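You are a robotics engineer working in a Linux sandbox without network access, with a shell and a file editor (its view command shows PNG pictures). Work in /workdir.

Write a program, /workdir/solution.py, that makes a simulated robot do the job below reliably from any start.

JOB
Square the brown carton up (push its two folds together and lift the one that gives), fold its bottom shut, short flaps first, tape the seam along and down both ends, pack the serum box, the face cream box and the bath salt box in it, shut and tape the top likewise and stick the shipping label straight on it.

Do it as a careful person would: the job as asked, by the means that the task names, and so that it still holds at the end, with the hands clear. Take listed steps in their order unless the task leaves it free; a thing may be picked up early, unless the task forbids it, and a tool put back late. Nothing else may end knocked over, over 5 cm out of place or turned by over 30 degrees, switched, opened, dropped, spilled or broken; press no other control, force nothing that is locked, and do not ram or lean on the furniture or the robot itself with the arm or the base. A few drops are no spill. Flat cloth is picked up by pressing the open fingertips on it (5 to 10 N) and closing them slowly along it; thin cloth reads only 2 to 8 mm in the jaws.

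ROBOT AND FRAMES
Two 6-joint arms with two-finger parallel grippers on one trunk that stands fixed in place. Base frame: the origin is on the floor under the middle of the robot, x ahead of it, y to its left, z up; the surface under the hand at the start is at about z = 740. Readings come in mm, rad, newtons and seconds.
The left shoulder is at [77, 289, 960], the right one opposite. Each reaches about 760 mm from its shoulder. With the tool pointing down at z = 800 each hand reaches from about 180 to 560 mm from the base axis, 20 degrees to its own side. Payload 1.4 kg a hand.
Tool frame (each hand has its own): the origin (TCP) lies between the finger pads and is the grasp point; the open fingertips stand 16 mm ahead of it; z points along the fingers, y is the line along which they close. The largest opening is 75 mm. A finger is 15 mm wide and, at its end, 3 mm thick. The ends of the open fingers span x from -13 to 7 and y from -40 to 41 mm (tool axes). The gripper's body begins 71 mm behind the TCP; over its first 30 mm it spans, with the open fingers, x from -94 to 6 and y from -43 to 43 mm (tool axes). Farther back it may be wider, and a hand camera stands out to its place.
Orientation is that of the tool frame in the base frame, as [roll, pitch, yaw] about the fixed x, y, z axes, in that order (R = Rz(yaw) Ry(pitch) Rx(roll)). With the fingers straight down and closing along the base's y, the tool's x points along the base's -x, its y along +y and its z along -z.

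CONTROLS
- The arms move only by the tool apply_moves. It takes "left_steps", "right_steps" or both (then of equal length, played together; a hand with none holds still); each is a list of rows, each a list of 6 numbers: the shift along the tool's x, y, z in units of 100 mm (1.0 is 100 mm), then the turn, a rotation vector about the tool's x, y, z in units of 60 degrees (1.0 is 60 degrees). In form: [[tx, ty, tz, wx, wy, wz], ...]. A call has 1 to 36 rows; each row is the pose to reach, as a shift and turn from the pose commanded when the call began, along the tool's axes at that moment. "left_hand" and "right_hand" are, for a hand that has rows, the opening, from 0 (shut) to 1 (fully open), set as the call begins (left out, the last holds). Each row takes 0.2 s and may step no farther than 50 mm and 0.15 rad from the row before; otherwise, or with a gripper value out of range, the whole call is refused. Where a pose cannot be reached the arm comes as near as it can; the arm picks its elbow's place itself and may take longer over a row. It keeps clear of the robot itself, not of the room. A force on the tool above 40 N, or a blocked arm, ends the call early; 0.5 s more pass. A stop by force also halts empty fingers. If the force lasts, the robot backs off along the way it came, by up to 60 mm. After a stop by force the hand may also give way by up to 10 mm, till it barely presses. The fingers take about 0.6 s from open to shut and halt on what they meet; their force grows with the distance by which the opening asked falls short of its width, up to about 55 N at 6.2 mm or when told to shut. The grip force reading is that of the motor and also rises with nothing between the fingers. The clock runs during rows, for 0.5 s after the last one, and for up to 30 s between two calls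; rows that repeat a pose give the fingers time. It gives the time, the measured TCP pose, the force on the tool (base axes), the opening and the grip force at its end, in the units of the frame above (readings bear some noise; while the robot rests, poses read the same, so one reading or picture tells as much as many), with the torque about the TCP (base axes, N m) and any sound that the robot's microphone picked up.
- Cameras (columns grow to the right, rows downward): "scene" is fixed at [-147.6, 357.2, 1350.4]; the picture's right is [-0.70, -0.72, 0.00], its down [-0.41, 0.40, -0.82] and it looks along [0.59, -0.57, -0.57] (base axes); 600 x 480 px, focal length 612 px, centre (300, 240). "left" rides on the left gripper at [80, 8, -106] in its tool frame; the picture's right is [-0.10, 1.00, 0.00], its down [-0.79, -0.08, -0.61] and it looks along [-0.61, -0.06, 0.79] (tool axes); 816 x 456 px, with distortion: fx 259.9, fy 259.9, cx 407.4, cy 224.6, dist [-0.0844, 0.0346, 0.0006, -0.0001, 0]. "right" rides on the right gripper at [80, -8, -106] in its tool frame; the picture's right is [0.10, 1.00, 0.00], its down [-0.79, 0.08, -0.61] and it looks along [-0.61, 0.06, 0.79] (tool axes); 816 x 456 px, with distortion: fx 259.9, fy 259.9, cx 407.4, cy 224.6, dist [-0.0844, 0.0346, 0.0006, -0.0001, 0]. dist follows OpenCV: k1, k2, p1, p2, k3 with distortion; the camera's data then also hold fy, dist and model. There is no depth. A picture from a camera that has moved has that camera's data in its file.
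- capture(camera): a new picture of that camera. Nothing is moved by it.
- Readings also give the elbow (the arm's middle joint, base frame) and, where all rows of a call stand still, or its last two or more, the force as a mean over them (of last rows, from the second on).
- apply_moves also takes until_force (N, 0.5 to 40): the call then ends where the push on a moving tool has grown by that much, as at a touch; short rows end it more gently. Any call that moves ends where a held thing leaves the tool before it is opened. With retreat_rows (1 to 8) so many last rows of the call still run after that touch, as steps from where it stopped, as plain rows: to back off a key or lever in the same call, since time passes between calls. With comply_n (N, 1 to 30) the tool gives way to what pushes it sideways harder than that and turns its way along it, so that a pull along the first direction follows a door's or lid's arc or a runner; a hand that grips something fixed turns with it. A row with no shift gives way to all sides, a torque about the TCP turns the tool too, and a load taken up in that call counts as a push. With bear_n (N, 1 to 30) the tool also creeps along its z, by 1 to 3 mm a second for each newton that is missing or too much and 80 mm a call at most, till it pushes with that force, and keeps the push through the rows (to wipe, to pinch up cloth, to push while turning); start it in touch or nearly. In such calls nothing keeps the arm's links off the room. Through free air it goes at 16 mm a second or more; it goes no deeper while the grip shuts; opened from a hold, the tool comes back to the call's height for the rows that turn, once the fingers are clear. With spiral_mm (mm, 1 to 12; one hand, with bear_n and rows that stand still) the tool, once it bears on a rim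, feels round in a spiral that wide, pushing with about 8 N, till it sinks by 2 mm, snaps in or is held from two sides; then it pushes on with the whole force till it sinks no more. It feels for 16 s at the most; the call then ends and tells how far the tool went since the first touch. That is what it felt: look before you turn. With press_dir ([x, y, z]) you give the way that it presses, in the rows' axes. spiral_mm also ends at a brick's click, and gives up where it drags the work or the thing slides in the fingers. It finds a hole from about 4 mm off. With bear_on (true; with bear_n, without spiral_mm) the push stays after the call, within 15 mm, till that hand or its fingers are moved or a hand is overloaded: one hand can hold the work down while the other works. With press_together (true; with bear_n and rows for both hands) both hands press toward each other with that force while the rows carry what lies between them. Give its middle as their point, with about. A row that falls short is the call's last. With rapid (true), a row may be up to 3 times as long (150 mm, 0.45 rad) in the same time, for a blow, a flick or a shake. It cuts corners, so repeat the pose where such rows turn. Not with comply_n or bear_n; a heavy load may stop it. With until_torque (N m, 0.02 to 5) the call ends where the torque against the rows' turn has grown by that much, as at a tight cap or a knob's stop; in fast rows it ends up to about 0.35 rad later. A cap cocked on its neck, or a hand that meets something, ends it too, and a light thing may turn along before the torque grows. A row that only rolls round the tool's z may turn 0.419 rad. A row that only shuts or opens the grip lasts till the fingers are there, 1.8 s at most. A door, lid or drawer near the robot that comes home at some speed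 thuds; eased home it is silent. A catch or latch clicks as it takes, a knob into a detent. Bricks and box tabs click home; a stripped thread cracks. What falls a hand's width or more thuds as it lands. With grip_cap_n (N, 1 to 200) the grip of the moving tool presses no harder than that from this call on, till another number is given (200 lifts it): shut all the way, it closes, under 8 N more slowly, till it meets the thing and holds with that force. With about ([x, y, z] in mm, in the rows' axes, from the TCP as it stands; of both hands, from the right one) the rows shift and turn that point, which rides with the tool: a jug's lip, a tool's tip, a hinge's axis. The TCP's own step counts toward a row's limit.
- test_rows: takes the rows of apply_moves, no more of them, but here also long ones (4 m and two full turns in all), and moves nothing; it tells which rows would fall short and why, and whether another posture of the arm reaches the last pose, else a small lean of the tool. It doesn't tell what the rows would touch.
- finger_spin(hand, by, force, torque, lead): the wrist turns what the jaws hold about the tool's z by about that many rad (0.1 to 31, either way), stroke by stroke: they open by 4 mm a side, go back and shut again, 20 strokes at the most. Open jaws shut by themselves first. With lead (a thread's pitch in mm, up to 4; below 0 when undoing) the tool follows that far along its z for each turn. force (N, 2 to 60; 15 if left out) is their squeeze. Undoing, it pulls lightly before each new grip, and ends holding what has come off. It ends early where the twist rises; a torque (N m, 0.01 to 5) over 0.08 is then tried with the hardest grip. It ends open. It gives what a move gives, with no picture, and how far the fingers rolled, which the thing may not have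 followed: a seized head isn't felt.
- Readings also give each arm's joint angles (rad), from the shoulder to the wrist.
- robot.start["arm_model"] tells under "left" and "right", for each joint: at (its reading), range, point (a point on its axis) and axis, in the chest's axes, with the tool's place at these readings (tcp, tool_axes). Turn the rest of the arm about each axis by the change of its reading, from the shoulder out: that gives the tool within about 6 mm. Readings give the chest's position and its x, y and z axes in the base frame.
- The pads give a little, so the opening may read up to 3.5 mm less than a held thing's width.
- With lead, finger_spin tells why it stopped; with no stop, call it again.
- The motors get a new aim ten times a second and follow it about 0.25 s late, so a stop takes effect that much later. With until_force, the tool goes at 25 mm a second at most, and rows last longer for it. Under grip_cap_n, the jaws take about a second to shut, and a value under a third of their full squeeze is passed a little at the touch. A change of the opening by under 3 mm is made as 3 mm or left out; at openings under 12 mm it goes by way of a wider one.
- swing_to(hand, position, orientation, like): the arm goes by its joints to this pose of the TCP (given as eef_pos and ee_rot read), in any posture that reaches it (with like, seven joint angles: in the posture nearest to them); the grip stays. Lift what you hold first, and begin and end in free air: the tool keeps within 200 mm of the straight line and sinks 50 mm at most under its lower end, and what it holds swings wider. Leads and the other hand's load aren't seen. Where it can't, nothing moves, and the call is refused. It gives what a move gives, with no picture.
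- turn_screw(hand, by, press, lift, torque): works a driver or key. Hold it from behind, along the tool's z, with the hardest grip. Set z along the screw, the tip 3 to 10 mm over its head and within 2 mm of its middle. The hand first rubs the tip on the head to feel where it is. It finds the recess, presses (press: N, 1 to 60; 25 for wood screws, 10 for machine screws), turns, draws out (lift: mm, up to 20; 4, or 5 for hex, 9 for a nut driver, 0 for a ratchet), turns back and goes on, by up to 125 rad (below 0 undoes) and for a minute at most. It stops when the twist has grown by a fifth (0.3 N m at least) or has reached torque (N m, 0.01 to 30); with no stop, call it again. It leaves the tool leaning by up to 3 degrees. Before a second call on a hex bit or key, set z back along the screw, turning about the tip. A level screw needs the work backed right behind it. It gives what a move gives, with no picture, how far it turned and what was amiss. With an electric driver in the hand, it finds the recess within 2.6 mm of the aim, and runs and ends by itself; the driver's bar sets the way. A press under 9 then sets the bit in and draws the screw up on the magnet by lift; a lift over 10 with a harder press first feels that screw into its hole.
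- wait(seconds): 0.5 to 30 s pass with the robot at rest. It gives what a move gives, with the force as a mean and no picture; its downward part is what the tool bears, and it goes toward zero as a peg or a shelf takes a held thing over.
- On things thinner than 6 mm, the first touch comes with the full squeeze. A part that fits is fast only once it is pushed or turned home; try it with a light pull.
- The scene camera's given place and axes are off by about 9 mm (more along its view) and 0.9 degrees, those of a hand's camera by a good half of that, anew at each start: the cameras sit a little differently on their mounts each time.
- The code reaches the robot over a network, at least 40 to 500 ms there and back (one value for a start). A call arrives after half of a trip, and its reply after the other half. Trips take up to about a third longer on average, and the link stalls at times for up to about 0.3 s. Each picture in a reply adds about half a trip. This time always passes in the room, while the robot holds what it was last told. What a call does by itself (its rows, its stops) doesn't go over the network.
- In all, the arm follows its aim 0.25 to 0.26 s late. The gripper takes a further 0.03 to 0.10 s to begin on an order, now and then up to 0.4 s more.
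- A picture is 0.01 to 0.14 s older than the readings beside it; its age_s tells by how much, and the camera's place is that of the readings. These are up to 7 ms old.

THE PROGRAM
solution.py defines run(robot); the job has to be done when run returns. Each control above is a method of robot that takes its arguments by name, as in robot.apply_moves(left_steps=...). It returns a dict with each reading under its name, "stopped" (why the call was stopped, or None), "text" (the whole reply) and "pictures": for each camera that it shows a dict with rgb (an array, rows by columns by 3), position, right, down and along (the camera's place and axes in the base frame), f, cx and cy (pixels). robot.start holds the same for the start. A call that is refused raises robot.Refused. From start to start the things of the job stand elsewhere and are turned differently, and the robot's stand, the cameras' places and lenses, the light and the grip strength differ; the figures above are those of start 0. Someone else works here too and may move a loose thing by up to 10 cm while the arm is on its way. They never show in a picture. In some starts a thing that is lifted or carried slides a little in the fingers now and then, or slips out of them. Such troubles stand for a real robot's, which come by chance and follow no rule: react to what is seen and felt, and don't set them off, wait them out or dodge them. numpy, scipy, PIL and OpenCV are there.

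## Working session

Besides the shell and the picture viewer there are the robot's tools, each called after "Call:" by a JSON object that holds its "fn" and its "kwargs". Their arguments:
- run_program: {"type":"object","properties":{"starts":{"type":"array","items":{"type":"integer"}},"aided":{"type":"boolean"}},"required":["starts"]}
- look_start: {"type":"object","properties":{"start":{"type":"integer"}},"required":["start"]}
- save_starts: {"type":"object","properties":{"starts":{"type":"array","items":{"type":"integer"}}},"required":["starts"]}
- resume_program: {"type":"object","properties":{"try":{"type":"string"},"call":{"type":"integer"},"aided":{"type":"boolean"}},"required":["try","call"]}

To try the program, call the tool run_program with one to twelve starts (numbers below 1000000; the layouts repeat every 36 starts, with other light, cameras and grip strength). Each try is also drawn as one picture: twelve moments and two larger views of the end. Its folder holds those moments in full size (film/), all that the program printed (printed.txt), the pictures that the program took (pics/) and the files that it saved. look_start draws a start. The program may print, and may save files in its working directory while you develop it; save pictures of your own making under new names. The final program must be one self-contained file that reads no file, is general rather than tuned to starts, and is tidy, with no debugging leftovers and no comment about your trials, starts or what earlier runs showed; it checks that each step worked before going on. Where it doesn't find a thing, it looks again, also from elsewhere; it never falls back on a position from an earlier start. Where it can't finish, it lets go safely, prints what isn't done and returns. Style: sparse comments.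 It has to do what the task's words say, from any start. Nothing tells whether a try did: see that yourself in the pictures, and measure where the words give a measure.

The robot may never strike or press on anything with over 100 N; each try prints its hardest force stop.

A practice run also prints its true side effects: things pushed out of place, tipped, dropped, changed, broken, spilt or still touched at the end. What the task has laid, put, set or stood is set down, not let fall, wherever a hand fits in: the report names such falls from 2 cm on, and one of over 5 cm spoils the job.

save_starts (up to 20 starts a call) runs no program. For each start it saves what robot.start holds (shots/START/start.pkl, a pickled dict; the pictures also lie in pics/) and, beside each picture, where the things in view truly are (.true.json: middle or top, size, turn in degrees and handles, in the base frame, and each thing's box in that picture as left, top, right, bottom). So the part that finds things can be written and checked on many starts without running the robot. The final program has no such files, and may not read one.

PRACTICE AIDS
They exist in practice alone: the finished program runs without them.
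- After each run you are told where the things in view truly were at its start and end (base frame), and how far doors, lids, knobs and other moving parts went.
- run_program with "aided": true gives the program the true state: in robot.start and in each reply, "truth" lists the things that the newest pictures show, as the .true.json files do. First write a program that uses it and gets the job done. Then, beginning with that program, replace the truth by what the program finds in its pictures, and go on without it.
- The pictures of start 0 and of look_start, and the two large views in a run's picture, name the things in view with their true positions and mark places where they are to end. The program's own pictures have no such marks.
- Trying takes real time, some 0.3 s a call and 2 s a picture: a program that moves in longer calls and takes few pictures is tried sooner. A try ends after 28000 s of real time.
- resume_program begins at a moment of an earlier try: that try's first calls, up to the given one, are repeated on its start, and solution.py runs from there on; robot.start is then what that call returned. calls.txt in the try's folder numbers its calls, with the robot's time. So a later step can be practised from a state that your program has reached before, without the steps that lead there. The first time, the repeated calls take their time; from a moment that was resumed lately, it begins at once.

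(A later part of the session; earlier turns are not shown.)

```bash
cd /workdir; ls; wc -l lib/*.py; cat w/ed.py; cat solution.py; cat w/build.py
```

```text
final.py
lib
old
pics
runs
shots
solution.py
src
start0
w
   226 lib/a_geom.py
   197 lib/b2_cam.py
   255 lib/b3_find.py
   169 lib/b4_carton.py
   195 lib/b5_look.py
   349 lib/b_motion.py
   170 lib/c_flaps.py
   230 lib/d_tape.py
   140 lib/dev.py
   130 lib/f_turn.py
   165 lib/g_pack.py
   220 lib/h_square.py
    79 lib/i_label.py
    52 lib/j_job.py
  2577 total
def sub(f,a,b):
    f='/workdir/lib/'+f; s=open(f).read(); assert s.count(a)==1,(f,a,s.count(a)); open(f,'w').write(s.replace(a,b))
def between(f,a,b,new):
    f='/workdir/lib/'+f; s=open(f).read(); i=s.index(a); j=s.index(b,i) if b else len(s); open(f,'w').write(s[:i]+new+s[j:])
import sys; sys.path.insert(0,'/workdir/lib')
from dev import *
def run(robot):
    Dev(robot).logged()
"""lib/*.py -> one file (default /workdir/final.py)"""
import re,sys,ast
order='a_geom b_motion b2_cam b3_find b4_carton b5_look c_flaps d_tape f_turn g_pack h_square i_label j_job'.split()
out='"""Squares up, folds, tapes, packs and labels a shipping carton with two arms and their hand cameras."""\n'
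for f in order:
    L=[l for l in open(f'/workdir/lib/{f}.py').read().split('\n') if not l.endswith('#D') and not re.match(r'from \w+ import \*',l)]
    out+='\n'.join(L).strip('\n')+'\n\n\n'
out=out.rstrip('\n')+'\n'
out=re.sub(r'\n{4,}','\n\n\n',out)
ast.parse(out)
open(sys.argv[1] if len(sys.argv)>1 else '/workdir/final.py','w').write(out)
print(out.count('\n'),'lines', len(out),'chars')
```

```bash
cd /workdir; cat lib/j_job.py; cat lib/d_tape.py
```

```text
from i_label import *


# ---------------------------------------------------------------- the job

class Job(Labeller):
    carried = None

    def pack_all(self):
        for name in PACKED:
            self.pack(name)

    def steps(self):
        return [("finding the things", self.survey),
                ("squaring the carton up", self.square_up),
                ("folding its bottom shut", self.fold_flaps),
                ("taping its bottom", self.tape),
                ("turning it upright", self.turn_over),
                ("packing the boxes", self.pack_all),
                ("folding its top shut", self.fold_flaps),
                ("taping its top", self.tape),
                ("sticking the label on", self.label)]

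    def tidy_up(self):
        """Sets down what the hands hold, puts the gun back and takes the hands away."""
        chores = [("setting the box down", lambda: self.carried and self.box_check(self.carried[1])),
                  ("laying the tape gun down", lambda: len(self.right.held) and (self.back_off(), self.drop_check())),
                  ("putting the tape gun back", lambda: hasattr(self, "gun_home") and self.return_gun()),
                  ("clearing the hands", lambda: self.travel(self.around(), **{h: resting_pose(h) for h in HANDS}))]
        return [name for name, chore in chores if not self.works(name, chore)]

    def works(self, name, step):
        try:
            trace('=====', name)  #D
            step()
            return True
        except (Failed, self.robot.Refused) as why:
            print(f"{name} failed: {why}")
            return False

    def run(self):
        steps = self.steps()
        while steps and self.works(*steps[0]):
            steps.pop(0)
        if steps:
            self.works("letting go", self.withdraw)
        undone = [name for name, _ in steps] + self.tidy_up()
        print("not done: " + ", ".join(undone) if undone else "done")


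def run(robot):
    Job(robot).run()
from c_flaps import *


# ---------------------------------------------------------------- the tape gun

ROLLER = np.array([141.5, -50.5, 29.0])
GUN_BALLS = np.array([[141.5, -50.5, 29, 24], [118, -26, 29, 26], [-45, -17, 29, 21], [-90, -17, 29, 21], [-138, -17, 29, 21]] +
                     [[*(26 * heading(a) + [36.5, 9, 29]), 32] for a in range(0, 360, 72)])
# The roller's way in legs of (along the carton, height over the rim, pitch of the handle, push along, push down).
TAPE_RUN = dict(near=[(160, -70, 85, 0, 0)],
                start=[(131, -69, 85, 0, 0), (125.5, -68, 85, -4, 0), (125.5, -66, 85, -5, -0.5)],
                up=[(125.5, -22, 85, -5, -1)],
                over=[(125.5, -10, 85, -1.5, -1), (125, 6, 85, -1, -1), (120, 18, 85, -0.5, -0.5), (108, 18, 85, -0.5, 0), (103, 14, 85, -0.5, 5),
                      (45, 15, 88, -0.5, 8)],
                along=[(5, 15, 78, 0, 8), (-30, 15, 68, 0, 8), (-65, 15, 54, 0, 8), (-100, 15, 42, 0, 7), (-110, 15, 40, 0, 5), (-120, 15, 39, -1, 2.5),
                       (-133, 13, 38, -1, 0), (-134, -10, 37, 0, 0)],
                end=[(-125.5, -12, 37, 3, 0.5), (-125.5, -15, 37, 5, 0.5)],
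                down=[(-125.5, -78, 37, 5, 0.5)],
                cut=[(-125.5, -79, 45, 5, 0.5), (-125.5, -73, 53, 4, 0), (-140, -62, 55, 0, 0), (-165, -45, 55, 0, 0), (-170, 25, 60, 0, 0)])


def gun_grasp(flipped=1, along=-55.0, tilt=25.0, lean=0.0):
    return pose(np.multiply.outer(along, X) + [0, -17, 22], rot(X, lean) @ rot(Y, -tilt) @ frame(-Z, -X) @ rot(Z, 180 * flipped))


def moved_balls(T, balls):
    points = T[..., None, :3, 3] + spun(T[..., None, :, :], balls[:, :3])
    return np.concatenate([points, np.broadcast_to(balls[:, 3:], points.shape[:-1] + (1,))], -1)


TAPING = gun_grasp()
HOLDING, BACKING = 12.5, 2.5
CARRYING = grid_of((0, 1), (-55, -80), (0, 15, 30), (0, -12, -24))


class Taper(Folder):
    def carry_ways(self, places):
        """Ways to grasp the gun where it lies and to let it go at each of the places."""
        up, down = placed(self.places["gun"]) @ gun_grasp(*CARRYING.T), placed(places)[:, None] @ gun_grasp(*CARRYING.T[:3])
        T = np.stack(np.broadcast_arrays(up, down), 2).reshape(-1, 2, 4, 4)
        w = Ways(self.right, np.concatenate([T, T @ pose([0, 0, -70])], 1), 46, len(T))
        w.bonus = -0.5 * np.abs(dot(w.T[:, 0, :3, 2], heading(self.places["gun"][2])) - 0.2) + 0.04 * CARRYING[w.index % len(CARRYING), 3]
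        return w.clear("room", self.things("gun", "flat carton"), 20)

    def parking(self):
        """A place for the gun, away from the work, where the hand can take it the way that it tapes."""
        now = self.places["gun"]
        P = grid_of(np.arange(max(self.edge + 75, 330), 540, 30), np.arange(now[1] - 80, -520, 30), range(0, 80, 10))
        T = placed(P) @ TAPING
        w = Ways(self.right, np.stack([T, T @ pose([0, 0, -70])], 1), 46, len(P)).clear("room", self.things("gun", "flat carton"), 20)
        balls = moved_balls(placed(P), GUN_BALLS)
        margin = np.min([w.by_group(len(P), 1), self.carry_ways(P).by_group(len(P), len(CARRYING)), clearance(balls, self.things("gun")) / 20], 0)
        best = np.argmax(np.minimum(margin, 1.1) - 0.002 * np.maximum((balls[..., 1] + balls[..., 3]).max(1), -640) + 0.05 * np.minimum(margin, 2))
        trace('parking', P[best], margin[best])  #D
        return P[best]

    def return_gun(self):
        """Puts the gun back where it lay, or as near to there as the hand reaches."""
        steps = grid_of((0, -14, -26), (0, 14, 26), (0, -9, -18, 9))
        steps = steps[np.linalg.norm(steps[:, :2], axis=1) < 32]
        margin = self.carry_ways(self.gun_home + steps).by_group(len(steps), len(CARRYING))
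        self.move_gun(self.gun_home + steps[np.argmax(np.minimum(margin, 0.8) - np.linalg.norm(steps, axis=1) / 100)])

    def take_gun(self, *style):
        grasp, at = gun_grasp(*style[:3]), lambda: placed(self.places["gun"]) @ gun_grasp(*style)
        self.approach("gun", lambda: self.reach("right", at() @ pose([0, 0, -70]), 46), ["right"], 18)
        T, D = at(), inv(grasp)
        self.go(mm=20, right=[T @ pose([0, 0, -45]), T])
        width = self.grip("right", 200, 3)
        self.show('gun gripped')  #D
        if not 15 < width < 28:
            raise Failed("the gun is not in the hand")
        self.grasp, self.gun_place = grasp, self.places.pop("gun")
        self.right.hold(moved_balls(D, GUN_BALLS), 4.2, put(D, [10, 0, 25]), put(D, ROLLER))
        self.right.width = 24.0
        self.go(mm=25, right=shifted(T, 80 * Z))

    def put_gun(self, place):
        T = placed(place) @ self.grasp
        self.travel(self.around(), right=shifted(T, 70 * Z))
        self.go(mm=14, hold=1, right=[shifted(T, 12 * Z), (T, -2 * Z)])
        self.right.release()
        self.places["gun"] = place
        self.go(rows=2, right=T)
        self.go(grips=dict(right=46), hold=2)
        self.go(right=T @ pose([0, 0, -70]))

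    def drop_check(self):
        """After a mishap with the gun: lays it down, or finds it if it has left the hand."""
        if len(self.right.held) and self.right.opening > 15:
            return self.put_gun(self.gun_place)
        if len(self.right.held):
            gun = self.right.at @ inv(self.grasp)
            self.places["gun"] = np.r_[gun[:2, 3], bearing(gun[:3, 0])]
            self.right.release()
            self.withdraw()
        self.locate("gun")

    def move_gun(self, place):
        def act():
            w = self.carry_ways(place[None])
            w.best()
            self.take_gun(*CARRYING[w.index[0]])
            self.put_gun(place)

        def review():
            if len(self.right.held) or not self.glimpse("gun", "right"):
                self.drop_check()

        there = lambda p: np.linalg.norm(p[:2] - place[:2]) < 18 and abs(wrap(p[2] - place[2])) < 7
        self.persist(act, review, lambda: there(self.places["gun"]))

    def off_the_run(self, w, key, push, run):
        """Scores the left hand's ways by their push and their distance from the gun and from the right arm."""
        T, forces = (np.array(part) for part in zip(*run))
        w.pressing(push, [key])
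        told = self.left.told(w.T[:, key], self.left.bearable(w.T[:, key], push))
        w.margins["arm"] = (np.min([ball_gap(told, one) for one in self.right.told(T, forces)], 0) - 36) / 18
        balls = w.balls[:, key].copy()
        balls[:, -3:, 3] += [20, 40, 40]
        w.margins["gun"] = (np.min([ball_gap(balls, one) for one in moved_balls(T @ inv(TAPING), GUN_BALLS)], 0) - 5) / 22
        return w.clear("room", self.room(), 25)

    def hold_ways(self, c, run):
        """Where the left hand can press both long flaps down, a finger on each."""
        flip, lean, side, twist = grid_of((1, -1), (10, 20, 30, 36, 42), (-6, 0, 6), (-12, 0, 12)).T
        R = rot(Z, twist) @ rot(-c.v, lean) @ rot(c.u, side) @ frame(-Z, flip[:, None] * c.u)
        w = Ways(self.left, pose(c.point(-68, 0) + np.array([62, 20, 4])[:, None] * Z - (R @ TIP)[:, None], R[:, None]), 30)
        w.bonus -= (0.04 * np.abs(side) + 0.02 * np.abs(twist) + 0.015 * lean)[w.index]
        w.margins["reach"] += 0.4
        return self.off_the_run(w, 2, BACKING * c.u - HOLDING * Z, run["start"] + run["up"] + run["over"])

    def beside_ways(self, c, run):
        """Where the left hand can press on the far flap while the gun passes."""
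        spots = [c.point(u, v, 3)[None] for u in (-45, -15, 15) for v in (50, 58)]
        w = Ways(self.left, np.concatenate([fingertip_paths(p, Z[None], facing=0.45) for p in spots]), 0.0, 2000)
        w.bonus += -0.5 * w.T[:, 0, 2, 2] - 0.003 * np.abs((w.T[:, 0, :3, 3] - c.point(0, 0)) @ c.u)
        return self.off_the_run(w.slope([c.flap("B", 90)], [0]), 0, -HOLDING * Z, run["over"][-1:] + run["along"] + run["down"] + run["cut"])

    def tape_margin(self, c):
        run = self.tape_run(c)
        reach = self.right.solve(np.array([T for leg in run.values() for T, _ in leg]))[1].min()
        return min(reach / 0.4, self.beside_ways(c, run).margin() - 0.25)

    def tape_run(self, c):
        def key(u, up, pitch, along, down):
            R = frame(-c.v, np.cos(np.radians(pitch)) * c.u - np.sin(np.radians(pitch)) * Z)
            return pose(c.point(u, 0, up - 1) - R @ ROLLER, R) @ TAPING, along * c.u - down * Z

        return {name: [key(*k) for k in leg] for name, leg in TAPE_RUN.items()}

    def lay_tape(self):
        """While the left hand holds the flaps shut, the gun rolls up one end wall, along the seam and down the other."""
        c = self.carton
        run = self.tape_run(c)
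        (above, halfway, down), (press,) = self.hold_ways(c, run).best(), self.beside_ways(c, run).best()
        self.approach_carton(lambda: self.travel(self.around(), dict(left=75), left=above), ["left"])
        self.go(mm=10, left=[(blend(above, halfway, 0.5), NO_FORCE), (halfway, -7 * Z)])
        self.show('halfway')  #D
        self.go(rows=3, grips=dict(left=26), left=(down, self.left.bearable(down, BACKING * c.u - HOLDING * Z)))
        self.show('held')  #D
        if self.left.at[2, 3] > down[2, 3] + 12:
            raise Failed("the flaps do not go down")
        self.carton = Sealed(c.state, c.rim)
        self.travel(self.around(), right=run["near"][0][0])
        aside = self.roll(run["near"])[1] * -Z
        aside += self.roll(run["start"], aside)[1] @ c.u * c.u
        if abs(aside @ c.u) > 22:
            raise Failed("the carton is not where the roller meets it")
        heard = self.roll(run["up"], aside)[0]
        if "rip" not in heard:
            raise Failed("the tape does not take")
        self.roll(run["over"], aside)
        self.go(mm=14, left=[down, shifted(down, 30 * Z)])
        self.go(grips=dict(left=0), left=shifted(press, 30 * Z))
        self.go(mm=12, rows=3, left=[press, (press, self.left.bearable(press, -HOLDING * Z))])
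        self.show('beside')  #D
        aside = aside * [1, 1, 0]
        aside -= self.roll(run["along"], aside)[1] * Z
        aside += self.roll(run["end"], aside)[1] @ c.u * c.u
        self.rolled_down = "rip" in self.roll(run["down"], aside)[0]
        self.roll(run["cut"], aside)
        self.go(left=[press, shifted(press, 35 * Z)])

    def roll(self, leg, aside=0.0):
        """Runs a leg of the roller's way. Gives what was heard, and how far the roller ends from its aim."""
        self.heard = ""
        self.go(mm=10, right=[(shifted(T, aside), force) for T, force in leg])
        self.roller(self.heard)  #D
        return self.heard, put(self.right.at, self.right.lever) - put(self.right.goal, self.right.lever)

    def check_tape(self):
        """Looks whether the flaps are shut, and how far the tape runs."""
        rim, creased = self.carton.rim, dict(L=90, R=90, F=48, B=48)
        views = self.track(Carton(self.carton.state, rim, **creased), rise=50, swings=(0, 100))
        self.carton = follow(views, Sealed(self.carton.state, rim), 15, 4)[0]
        seam, *ends = self.carton.tape_shares(views)
        self.tape_seen(views, seam, ends)  #D
        self.taped = not any(share < 0.45 for share in (seam, *ends)) and (self.rolled_down or seam > 0.75 and ends[0] > 0.6)
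        if not seam > 0.15:
            self.carton = follow(views, Carton(self.carton.state, rim, **creased), 15, 4)[0]

    def tape(self):
        def act():
            if not len(self.right.held):
                if not isinstance(self.carton, Sealed):
                    self.centre(self.tape_margin)
                T = placed(self.places["gun"]) @ TAPING
                if self.right.solve(np.array([T, T @ pose([0, 0, -70])]))[1].min() < 0.08:
                    self.move_gun(self.parking())
                self.take_gun()
            self.lay_tape()
            self.put_gun(self.gun_place)

        def review():
            if len(self.right.held) or not self.glimpse("gun", "right"):
                self.back_off()
                self.drop_check()
            self.check_tape()

        self.taped = self.rolled_down = False
        self.persist(act, review, lambda: self.taped)

    def back_off(self):
        """Takes the gun off the carton, or else straight up."""
        if len(self.right.held) and self.right.opening > 15:
            at = self.right.at
            off = put(at, self.right.lever) - self.carton.point(0, 0, -150) if self.carton else 999 * Z
            with contextlib.suppress(Stopped):
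                self.go(mm=12, right=[at, shifted(at, 45 * unit(off) if np.linalg.norm(off[:2]) < 190 else 20 * Z)])
```

```bash
cd /workdir; cat lib/a_geom.py; cat lib/b_motion.py
```

```text
import contextlib
import copy
import itertools
import re

import cv2
import numpy as np
from scipy.optimize import least_squares
from scipy.spatial.transform import Rotation

HANDS = ("left", "right")
OTHER = {"left": "right", "right": "left"}
SIDE = {"left": 1.0, "right": -1.0}
X, Y, Z = np.eye(3)
TABLE = 740.0


# ---------------------------------------------------------------- geometry

def unit(v):
    v = np.asarray(v, float)
    return v / np.linalg.norm(v, axis=-1, keepdims=True)


def dot(a, b):
    return (a * b).sum(-1)


def rot(axis, deg):
    v = unit(axis) * np.radians(np.asarray(deg, float))[..., None]
    return Rotation.from_rotvec(v.reshape(-1, 3)).as_matrix().reshape(v.shape[:-1] + (3, 3))


def rotvec(R):
    return Rotation.from_matrix(R.reshape(-1, 3, 3)).as_rotvec().reshape(R.shape[:-1])


def pose(p=(0, 0, 0), R=np.eye(3)):
    p, R = np.asarray(p, float), np.asarray(R, float)
    T = np.zeros(np.broadcast_shapes(p.shape[:-1], R.shape[:-2]) + (4, 4))
    T[..., :3, :3], T[..., :3, 3], T[..., 3, 3] = R, p, 1.0
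    return T


def inv(T):
    return np.linalg.inv(T)


def put(T, pts):
    return np.asarray(pts, float) @ T[:3, :3].T + T[:3, 3]


def spun(R, v):
    return (R[..., :3, :3] @ np.asarray(v, float)[..., None])[..., 0]


def frame(z, x):
    """Axes with the given z, and x as near to the given one as can be."""
    z = unit(z)
    x = unit(x - z * dot(np.asarray(x, float), z)[..., None])
    z = np.broadcast_to(z, x.shape)
    return np.stack([x, np.cross(z, x), z], -1)


def heading(deg):
    a = np.radians(deg)
    return np.stack([np.cos(a), np.sin(a), 0.0 * a], -1)


def bearing(v):
    return float(np.degrees(np.arctan2(v[1], v[0])))


def wrap(deg, period=360.0):
    return (deg + period / 2) % period - period / 2


def grid_of(*axes):
    return np.array(list(itertools.product(*axes)), float)


def shifted(T, d):
    return pose(T[..., :3, 3] + d, T[..., :3, :3])


def blend(A, B, s):
    R = A[:3, :3] @ Rotation.from_rotvec(s * rotvec(A[:3, :3].T @ B[:3, :3])).as_matrix()
    return pose(A[:3, 3] + s * (B[:3, 3] - A[:3, 3]), R)


def apart(A, B):
    """Distance and angle between poses."""
    cos = ((A[..., :3, :3] * B[..., :3, :3]).sum((-1, -2)) - 1) / 2
    return np.linalg.norm(B[..., :3, 3] - A[..., :3, 3], axis=-1), np.arccos(np.clip(cos, -1, 1))


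def orientations(axis, upto, step=12, rolls=20):
    """Tool orientations whose fingers lie within upto degrees of axis."""
    F = frame(axis, np.array([-1.0, 0.013, -0.7]))
    zs = [F[:, 2]]
    for t in np.radians(np.arange(step, upto + 1, step)):
        a = np.linspace(0, 2 * np.pi, max(4, int(2 * np.pi * np.sin(t) / np.radians(step))), endpoint=False)
        zs += list(np.c_[np.sin(t) * np.cos(a), np.sin(t) * np.sin(a), np.full(len(a), np.cos(t))] @ F.T)
    return (frame(np.array(zs), F[:, 0] + 0.01)[:, None] @ rot(Z, np.arange(0, 360, rolls))).reshape(-1, 3, 3)


# ---------------------------------------------------------------- the arm

Q_LO = np.array([-2.583, -1.536, 0.035, -1.536, 0.035, -2.059])
Q_HI = np.array([3.019, 2.059, 3.054, 1.536, 3.107, 2.059])
UPPER, FORE, FORE_BEND = 264.0, float(np.hypot(245.0, 60.0)), float(np.arctan2(60.0, 245.0))
WRIST, HAND_LEN, HAND_OFF = 74.0, 166.3, 44.0
TIP = np.array([1.0, 0.0, 16.0])
PALM = 22
TIP_CORNERS = np.array([[x, y, 16.0] for x in (7, -5) for y in (2, -2)])


def root(hand):
    return np.array([60.0, 300.0 * SIDE[hand], 960.0])


def nominal_mount(hand):
    return pose([79.5, 7.7 * SIDE[hand], -106.0], frame([-0.6092, -0.0597 * SIDE[hand], 0.7908], [-0.0975 * SIDE[hand], 0.9952, 0.0]))


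def links(hand, q):
    """Points on the six joint axes, the axes, and the tool's pose."""
    s = SIDE[hand]
    q1, q2, q3, q4, q5, q6 = (np.asarray(q)[..., i, None] for i in range(6))
    e = np.cos(q1) * X - s * np.sin(q1) * Y
    n = np.cos(q1) * Y + s * np.sin(q1) * X
    along = lambda a: np.sin(a) * e + np.cos(a) * Z
    shoulder = root(hand) + 20.0 * e
    elbow = shoulder + UPPER * along(q2)
    wrist = elbow + FORE * along(q2 + q3 - FORE_BEND)
    d = along(q2 + q3 + q4)
    centre = wrist + WRIST * d
    b = s * (q5 - np.pi / 2)
    z, y0 = np.cos(b) * d + np.sin(b) * n, np.cos(b) * n - np.sin(b) * d
    k = np.cross(n, d)
    x = np.cos(q6) * k - s * np.sin(q6) * y0
    T = pose(centre + HAND_LEN * z + HAND_OFF * x, np.stack([x, np.cross(z, x), z], -1))
    points = np.stack([root(hand) + 0 * e, shoulder, elbow, wrist, centre, centre], -2)
    return points, np.stack([-s * Z + 0 * e, n, n, n, -s * k, -s * z], -2), T


def fk(hand, q):
    return links(hand, q)[2]


def ik(hand, T):
    """Joint angles for a tool pose, and the reach to spare in units of 100 mm."""
    s = SIDE[hand]
    x, z = T[..., :3, 0], T[..., :3, 2]
    v = T[..., :3, 3] - HAND_LEN * z - HAND_OFF * x - root(hand)
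    yaw = np.arctan2(v[..., 1], v[..., 0])
    e, n = heading(np.degrees(yaw)), heading(np.degrees(yaw) + 90)
    b = np.arcsin(np.clip(dot(z, n), -1, 1))
    a4 = np.arctan2(dot(z, e), z[..., 2]) % (2 * np.pi)
    d = np.sin(a4)[..., None] * e + np.cos(a4)[..., None] * Z
    r, h = dot(v, e) - 20.0 - WRIST * np.sin(a4), v[..., 2] - WRIST * np.cos(a4)
    reach = np.hypot(r, h)
    bend = np.arccos(np.clip((reach ** 2 - UPPER ** 2 - FORE ** 2) / (2 * UPPER * FORE), -1, 1))
    q2 = np.arctan2(r, h) - np.arctan2(FORE * np.sin(bend), UPPER + FORE * np.cos(bend))
    q3 = bend + FORE_BEND
    y0 = np.cos(b)[..., None] * n - np.sin(b)[..., None] * d
    roll = np.arctan2(dot(x, y0), dot(x, np.cross(y0, z)))
    return np.stack([-s * yaw, q2, q3, a4 - q2 - q3, np.pi / 2 + s * b, -s * roll], -1), (UPPER + FORE - 4.0 - reach) / 100.0


def hand_balls(opening):
    """Spheres (x, y, z, radius) round the hand in its tool frame; the first four are the fingertips, and PALM is the first behind the fingers."""
    finger = [(7, 2, 16), (-5, 2, 16), (7, 6, -10), (-22, 6, -10), (8, 15, -32), (-42, 15, -28), (-66, 20, -39),
              (-92, 24, -45), (8, 25, -60), (-42, 25, -60), (-92, 24, -65)]
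    balls = [(x, s * (opening / 2 + y), z, 0) for x, y, z in finger for s in (-1, 1)]
    balls += [(x, y, -85, 15) for x in (-8, -44, -80) for y in (-32, 0, 32)]
    balls += [(-44, 0, -120, 36), (-44, 0, -166, 46), (85, 0, -122, 24), (50, 0, -125, 9), (20, 0, -125, 9)]
    return np.array(balls, float)


def arm_balls(hand, q, carried, base=np.eye(4)):
    """The spheres that the tool carries, two round the wrist's motor and, last of all, five along the forearm."""
    points, axes, T = links(hand, q)
    k = np.linspace(0, 1, 5)[:, None]
    P = np.concatenate([carried[:, :3] @ np.swapaxes(T[..., :3, :3], -1, -2) + T[..., None, :3, 3],
                        points[..., 4:5, :] + SIDE[hand] * axes[..., 4:5, :] * [[72], [45]],
                        points[..., 3:4, :] * (1 - k) + points[..., 2:3, :] * k], -2)
    radii = np.broadcast_to(np.r_[carried[:, 3], 36, 36, 46, 38, 38, 45, 55][:, None], P.shape[:-1] + (1,))
    return np.concatenate([put(base, P), radii], -1).astype(np.float32)


def box(p, R, half):
    return pose(p, R), np.asarray(half, float)


def corners(T, half, more):
    """Points round a box that is widened by more."""
    return put(T, np.r_[grid_of((-1, 0, 1), (-1, 0, 1), (1,)), grid_of((-1, 1), (-1, 1), (-1,))] * (half + [more, more, 0]))


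def box_gap(balls, T, half):
    d = np.abs((balls[..., :3] - T[:3, 3].astype(np.float32)) @ T[:3, :3].astype(np.float32)) - half.astype(np.float32)
    out = np.maximum(d, 0)
    return np.sqrt(np.einsum("...i,...i", out, out)) + np.minimum(np.maximum(np.maximum(d[..., 0], d[..., 1]), d[..., 2]), 0) - balls[..., 3]


def clearance(balls, boxes):
    gap = np.full(balls.shape[:-2], 200.0)
    for T, half in boxes:
        gap = np.minimum(gap, box_gap(balls, T, half).min(-1))
    return gap


def ball_gap(A, B):
    a, b = A[..., :3] - np.float32([400, 0, 900]), B[..., :3] - np.float32([400, 0, 900])
    d2 = dot(a, a)[..., :, None] + dot(b, b)[..., None, :] - 2 * a @ np.swapaxes(b, -1, -2)
    return (np.sqrt(np.maximum(d2, 0)) - A[..., :, None, 3] - B[..., None, :, 3]).min((-1, -2))


TRUNK = [box([0, 0, z - 200], np.eye(3), [x, 360, 200]) for x, z in ((160, 870), (140, 910))]
TRUNK += [box([60, y, 950], np.eye(3), [75, 60, 60]) for y in (-300, 300)]
TOP = [box([600, 0, TABLE - 50], np.eye(3), [450, 1200, 50])]


def trunk_gap(balls):
    return clearance(balls[..., :-3, :], TRUNK) - 5
from a_geom import *
def trace(*a):  #D
    f = lambda w, i=0: w.arm.hand[0] + ':' + ','.join(f'{k[:4]}{m[i]:.1f}' for k, m in w.margins.items())  #D
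    print('   ', *[f(x) if isinstance(x, Ways) else f(*x) if isinstance(x, tuple) and isinstance(x[0], Ways) else np.round(x, 1).tolist() if isinstance(x, (np.ndarray, float, np.floating)) else x for x in a], flush=True)  #D


# ---------------------------------------------------------------- moving

STIFFNESS = np.array([80.0, 80, 80, 10, 10, 10])
STICTION = np.array([.005, .012, .011, .010, .008, .007])
NO_FORCE = np.zeros(3)


class Failed(Exception):
    pass


class Stopped(Failed):
    pass


class Moved(Failed):
    pass


class Arm:
    """One arm: its calibration, what it was told, and what it holds."""

    def __init__(self, hand):
        self.hand = hand
        self.base, self.offset, self.mount = np.eye(4), np.zeros(6), nominal_mount(hand)
        self.q = self.read = self.command = self.aim = None
        self.opening = self.width = 75.0
        self.push, self.play, self.gripping = NO_FORCE, np.zeros(6), False
        self.wood = np.zeros(3, np.float32)
        self.release()

    def hold(self, balls, weight=0.0, centre=NO_FORCE, lever=NO_FORCE):
        self.held, self.weight, self.centre, self.lever = balls, weight, centre, lever

    def release(self):
        self.hold(np.zeros((0, 4)))

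    def tool(self, q):
        return self.base @ fk(self.hand, q + self.offset)

    @property
    def at(self):
        return self.tool(self.q)

    @property
    def goal(self):
        return self.tool(self.aim)

    def solve(self, T):
        """Joint readings for a true tool pose, and their least distance to a limit."""
        q, spare = ik(self.hand, inv(self.base) @ T)
        q = q - self.offset
        return q, np.minimum(np.minimum(q - Q_LO, Q_HI - q).min(-1), 1.5 * spare)

    def balls(self, q, opening=None):
        return arm_balls(self.hand, q + self.offset, np.r_[hand_balls(self.width if opening is None else opening), self.held], self.base)

    def reckoned(self, q, opening):
        """The spheres without the calibration; by these the robot judges whether the arm would meet itself."""
        return arm_balls(self.hand, q, np.r_[hand_balls(opening), self.held])

    def lag(self, q, force):
        """How far the soft joints give under a force of the tool and the weight that it carries."""
        points, axes, T = links(self.hand, q)
        levers = lambda p: np.cross(axes, ((T[..., :3, 3] + spun(T, p))[..., None, :] - points) / 1000)
        return (dot(levers(self.lever), force[..., None, :]) + self.weight * levers(self.centre)[..., 2]) / STIFFNESS

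    def bearable(self, T, force):
        """The force, lessened so that the wrist does not give far enough to count as blocked."""
        q = self.solve(T)[0]
        turn = apart(fk(self.hand, q), fk(self.hand, q + self.lag(q, force)))[1]
        return force * (0.27 / np.maximum(turn, 0.27))[..., None]

    def told(self, T, force):
        """The reckoned spheres round the bare arm when it is commanded to press."""
        q = self.solve(T)[0]
        return arm_balls(self.hand, np.clip(q + self.lag(q, force), Q_LO, Q_HI), hand_balls(26.0))

    def order(self, q, force):
        self.play = np.clip(self.play + 1.5 * (q - self.aim), -STICTION, STICTION)
        self.aim, self.push = q, force
        return fk(self.hand, np.clip(q + self.play + self.lag(q, force), Q_LO + .01, Q_HI - .01))

    def exerted(self):
        """The force of the tool, by how far the joints trail their command."""
        idle = self.lag(self.q, NO_FORCE)
        J = np.array([self.lag(self.q, e) - idle for e in np.eye(3)]).T
        return np.linalg.lstsq(J, ik(self.hand, self.command)[0] - self.q - self.play - idle, rcond=None)[0]


class Ways:
    """Candidate tool paths (candidates x keys) of one arm, scored by their worst margin; 1 is ample."""

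    def __init__(self, arm, T, opening=0.0, count=600):
        q, room = arm.solve(T)
        keep = np.argsort(-room.min(1))[:max(int((room.min(1) > 0.08).sum()), 10)]
        self.arm, self.T, self.index, self.count, self.opening = arm, T[keep], keep, count, opening
        self.balls = arm.balls(q[keep], opening)
        self.margins = {"reach": room[keep].min(1) / 0.25, "trunk": trunk_gap(arm.reckoned(q[keep], opening)).min(1) / 12}
        self.bonus = -0.12 * np.abs(q[keep, 0] - arm.aim).max(-1)

    def clear(self, name, boxes, mm, keys=slice(None), first=0):
        self.margins[name] = clearance(self.balls[:, keys, first:], boxes).min(1) / mm
        return self.prune()

    def slope(self, touched, keys, give=0.0):
        """The fingers have to stand off what their tips touch."""
        far = np.minimum(np.linalg.norm(hand_balls(0)[4:, :3] - TIP, axis=1), 70)
        gaps = [box_gap(self.balls[:, k, 4:4 + len(far)], *b) / far for k, b in zip(keys, touched)]
        self.margins["slope"] = (np.min(gaps, (0, 2)) + give) / 0.25
        return self.prune()

    def pressing(self, force, keys=slice(None)):
        """The arm has to be able to press with this force."""
        force = self.arm.bearable(self.T[:, keys], force)
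        self.margins["trunk"] = np.minimum(self.margins["trunk"], trunk_gap(self.arm.told(self.T[:, keys], force)).min(1) / 10)
        strength = np.linalg.norm(force, axis=-1).min(1)
        self.bonus += 0.25 * (strength - strength.max())
        return self.prune()

    def score(self):
        M = np.array(list(self.margins.values()))
        return np.minimum(M.min(0), 1.3) + 0.2 * np.minimum(M, 2).mean(0) + self.bonus

    def prune(self, count=None):
        keep = np.argsort(-self.score())[:count or self.count]
        self.T, self.balls, self.index, self.bonus = self.T[keep], self.balls[keep], self.index[keep], self.bonus[keep]
        self.margins = {k: m[keep] for k, m in self.margins.items()}
        return self

    def margin(self, i=0):
        return np.min([m[i] for m in self.margins.values()], 0)

    def by_group(self, groups, size):
        """The best margin in each group of size candidates."""
        best = np.full(groups, -9.0)
        np.maximum.at(best, self.index // size, self.margin(slice(None)))
        return best

    def best(self):
        trace('way', self.arm.hand, self)  #D
        if self.margin() < 0:
            raise Failed("the hand cannot get there")
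        return list(self.T[0])


def best_pair(a, b, keys=(-1,)):
    """The best two ways of the two arms that keep apart."""
    ia, ib = (np.unique(np.geomspace(1, len(w.T), 36).astype(int) - 1) for w in (a, b))
    joints = lambda w, i: w.arm.solve(w.T[i][:, [min(k, w.T.shape[1] - 1) for k in keys]])[0]
    A, B = (w.arm.reckoned(joints(w, i), w.opening)[:, :, ::2] for w, i in ((a, ia), (b, ib)))
    gap = np.array([ball_gap(one, B).min(1) for one in A])
    sa, sb = a.score()[ia][:, None], b.score()[ib][None]
    i, j = np.unravel_index(np.argmax(np.minimum(np.minimum(sa, sb), (gap - 28) / 22) + 0.3 * (sa + sb)), gap.shape)
    trace('pair', round(float(gap[i, j])), (a, ia[i]), (b, ib[j]))  #D
    if min(a.margin(ia[i]), b.margin(ib[j]), gap[i, j] - 15) < 0:
        raise Failed("the hands cannot get there")
    return a.T[ia[i]], b.T[ib[j]]


POINTING = orientations(-Z, 96)


def fingertip_paths(points, normals, turns=None, facing=0.15):
    """Poses of shut fingers whose tips touch a surface at the points, in all orientations that face it."""
    R = POINTING[:, None] if turns is None else (turns[:, None] @ POINTING[None, :, None]).reshape(-1, len(points), 3, 3)
    R = np.broadcast_to(R, (len(R), len(points), 3, 3))
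    R = R[(dot(R[..., 2], normals) < -facing).all(1)]
    return touching(points, normals, R)


def touching(points, normals, R):
    tips = TIP_CORNERS @ np.swapaxes(R, -1, -2)
    middle = tips.mean(-2)
    sunk = dot(tips, normals[..., None, :]).min(-1) - dot(middle, normals)
    return pose(points - middle - sunk[..., None] * normals, R)


def resting_pose(hand):
    return pose([300, 380 * SIDE[hand], 980], frame([0.2, 0, -1], -X))


class Mover:
    def __init__(self, robot):
        self.robot, self.heard, self.berth = robot, "", 35.0
        self.arms = {h: Arm(h) for h in HANDS}
        self.left, self.right = self.arms["left"], self.arms["right"]
        self.rng = np.random.default_rng(0)
        self.note(robot.start)
        for arm in self.arms.values():
            arm.command, arm.aim = arm.read, arm.q

    def note(self, reply):
        for h, arm in self.arms.items():
            if h + "_eef_pos" in reply:
                arm.read = pose(reply[h + "_eef_pos"], Rotation.from_euler("xyz", reply[h + "_ee_rot"]).as_matrix())
                arm.q, arm.opening = np.delete(reply[h + "_joint angles"], 2), reply[h + "_opening"]
        return reply

    def call(self, name, **args):
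        return self.note(getattr(self.robot, name)(**args))

    def play(self, paths, grips=None, hold=0, **options):
        """Runs lists of (joint readings, force) as rows."""
        grips = grips or {}
        paths = {h: paths.get(h) or [(self.arms[h].aim, self.arms[h].push)] for h in {*paths, *grips}}
        if not paths:
            return
        count = max(map(len, paths.values())) + hold
        keys = {h: [self.arms[h].order(*p[min(i, len(p) - 1)]) for i in range(count)] for h, p in paths.items()}
        for h, width in grips.items():
            self.arms[h].width, self.arms[h].gripping = width, False
            options[h + "_hand"] = width / 75.0
        rows, resumes = self.rows(keys), 4
        while rows:
            steps = {}
            for h, p in rows.items():
                D = inv(self.arms[h].command) @ np.array(p[:36])
                steps[h + "_steps"] = np.c_[D[:, :3, 3] / 100, rotvec(D[:, :3, :3]) / (np.pi / 3)].tolist()
                self.arms[h].command = p[:36][-1]
            reply = self.call("apply_moves", **steps, **options)
            self.heard += "".join(line for line in reply["text"].splitlines() if line.startswith("heard"))
            if not reply["stopped"] and "out of reach" not in reply["text"]:
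                rows = {h: p[36:] for h, p in rows.items() if p[36:]}
                continue
            # A stop resets the commands of both arms. A hand that only touched a thing may also be said to have lost it.
            lost = re.search(r"row (\d+) \((\w+) hand\): the held thing", reply["stopped"] or "")
            if not (lost and resumes) or self.arms[lost[2]].gripping:
                self.berth += 12 * ("other arm" in reply["text"])
                self.settle()
                raise Stopped(reply["stopped"] or "a pose is out of reach")
            left = {h: p[min(int(lost[1]), len(p)) - 1:] for h, p in rows.items()}
            keys = {h: left.get(h) or [arm.command] * len(next(iter(left.values()))) for h, arm in self.arms.items()}
            self.resync()
            rows, resumes = self.rows({h: [blend(self.arms[h].command, p[0], 0.5)] + p for h, p in keys.items()}), resumes - 1

    def rows(self, keys):
        """The commands that lead through the keys in steps that are allowed."""
        limit = np.array([49.0, 0.148])
        legs = {h: list(zip([self.arms[h].command] + p, p)) for h, p in keys.items()}
        parts = np.max([[np.max(apart(*leg) / limit) for leg in p] for p in legs.values()], 0).astype(int) + 1
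        return {h: [blend(*leg, (j + 1) / n) for leg, n in zip(p, parts) for j in range(n)] for h, p in legs.items()}

    def resync(self):
        """Sets the arms' commands to where they stand."""
        for arm in self.arms.values():
            arm.command = arm.read
            with contextlib.suppress(self.robot.Refused):
                self.call("swing_to", hand=arm.hand, position=arm.read[:3, 3].tolist(), like=np.insert(arm.q, 2, 0.0).tolist(),
                          orientation=Rotation.from_matrix(arm.read[:3, :3]).as_euler("xyz").tolist())

    def settle(self):
        self.resync()
        for arm in self.arms.values():
            arm.aim, arm.push, arm.play = arm.q, NO_FORCE, np.zeros(6)

    def grip(self, hand, force, hold, **goal):
        self.go(grips={hand: 0}, hold=hold, options=dict(grip_cap_n=force), **goal)
        self.arms[hand].gripping = True
        return self.arms[hand].opening

    def ungrip(self, hand, opening, hold, **goal):
        self.go(grips={hand: opening}, hold=hold, options=dict(grip_cap_n=200), **goal)

    def go(self, mm=35.0, rad=0.12, rows=1, grips=None, hold=0, options=None, **goals):
        """Straight moves, in step for both hands, through lists of poses or of (pose, force)."""
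        legs = {}
        for h, G in goals.items():
            G = [g if isinstance(g, tuple) else (g, NO_FORCE) for g in (G if isinstance(G, list) else [G])]
            legs[h] = [(self.arms[h].goal, self.arms[h].push)] + G
        paths = {h: [] for h in legs}
        for i in range(max(map(len, legs.values()), default=1) - 1):
            moving = {h: L[i:i + 2] for h, L in legs.items() if i + 1 < len(L)}
            n = max([rows] + [int(np.ceil(np.max(apart(a[0], b[0]) / np.array([mm, rad])))) for a, b in moving.values()])
            for h, ((A, f), (B, g)) in moving.items():
                for s in np.arange(1, n + 1) / n:
                    paths[h].append((self.arms[h].solve(blend(A, B, s))[0], f + (g - f) * s))
        self.play(paths, grips, hold, **(options or {}))

    def curve(self, arm, goal, boxes, other, opening, margin=25.0):
        """A joint-space curve to goal that keeps off the boxes and the other arm, and how badly it fails to."""
        s = np.linspace(0, 1, 25)[:, None]
        line, bows = arm.aim + s * (goal - arm.aim), np.c_[3 * s * (1 - s) ** 2, 3 * s * s * (1 - s)]

        def gaps(Q):
            B, own = arm.balls(Q, opening), arm.reckoned(Q, opening)
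            gap = np.minimum(clearance(B, boxes), trunk_gap(own) + 10)
            return B, gap if other is None else np.minimum(gap, ball_gap(own, other) - self.berth)

        ends, end_gaps = gaps(line[[0, -1]])

        def cost(bend):
            Q = np.clip(line + bows @ bend, np.minimum(Q_LO + .05, line), np.maximum(Q_HI - .05, line))
            Q[..., 2] = np.maximum(Q[..., 2], np.minimum(0.55, line[:, 2]))
            B, gap = gaps(Q)
            away = [np.linalg.norm(B[..., ::6, :3] - e[::6, :3], axis=-1).min(-1) for e in ends]
            need = np.minimum(margin, np.minimum(end_gaps[0] + 0.15 * away[0], end_gaps[1] + 0.15 * away[1]) - 2)
            T = fk(arm.hand, Q)
            mm, rad = apart(T[..., 1:, :, :], T[..., :-1, :, :])
            short = np.maximum(need - gap, 0)
            return np.maximum(mm / 45, rad / 0.14).sum(-1) + short.sum(-1) + 2 * short.max(-1), short.max(-1), Q

        best = [c[0] for c in cost(np.zeros((1, 2, 6)))]
        for attempt in range(4):
            if best[1] < 4 + 2 * attempt:
                break
            mean, spread = np.zeros((2, 6)), np.full((2, 6), 0.3 + 0.15 * attempt)
            for _ in range(7):
                bend = mean + spread * self.rng.standard_normal((40, 2, 6))
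                bend[0] = mean
                total, short, Q = cost(bend)
                elite = np.argsort(total)[:6]
                mean, spread = bend[elite].mean(0), 0.5 * spread + 0.4 * bend[elite].std(0)
                if total[elite[0]] < best[0]:
                    best = [total[elite[0]], short[elite[0]], Q[elite[0]]]
        return best[2], best[1]

    def travel(self, boxes, grips=None, **goals):
        """Free moves round the obstacles, of both hands at once where they can pass each other."""
        grips = grips or {}
        wide = {h: max(arm.width, grips.get(h, 0)) for h, arm in self.arms.items()}
        goal = {h: self.arms[h].solve(T)[0] for h, T in goals.items()}
        shape = lambda h, q: self.arms[h].reckoned(q, wide[h])
        if len(goal) == 2:
            plan = {h: self.curve(self.arms[h], goal[h], boxes, None, wide[h]) for h in HANDS}
            gap = ball_gap(*(shape(h, plan[h][0]) for h in HANDS))
            if gap.min() < min(self.berth + 23, gap[0] - 2, gap[-1] - 2):
                first = max(HANDS, key=lambda h: ball_gap(shape(h, plan[h][0]), shape(OTHER[h], self.arms[OTHER[h]].aim)).min())
                for h in (first, OTHER[first]):
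                    self.travel(boxes, {k: v for k, v in grips.items() if k == h}, **{h: goals[h]})
                return
        else:
            plan = {h: self.curve(self.arms[h], goal[h], boxes, shape(OTHER[h], self.arms[OTHER[h]].aim), wide[h]) for h in goal}
        if max(short for _, short in plan.values()) > 18:
            raise Failed("no free way for the arm")
        steps = [apart(T[1:], T[:-1]) for T in (fk(h, Q) for h, (Q, _) in plan.items())]
        time = np.r_[0, np.cumsum(np.max([np.maximum(mm / 45, rad / 0.135) for mm, rad in steps], 0) + 1e-6)]
        when = np.linspace(0, time[-1], int(time[-1]) + 2)[1:]
        paths = {h: [(q, NO_FORCE) for q in np.array([np.interp(when, time, c) for c in Q.T]).T] for h, (Q, _) in plan.items()}
        # Fingers that may still be round something shut only when they are away.
        late = {h: g for h, g in grips.items() if g < self.arms[h].width and clearance(self.arms[h].balls(self.arms[h].q)[:4], boxes) < 8}
        self.play(paths, {h: g for h, g in grips.items() if h not in late})
        self.play({}, late, 2)
```

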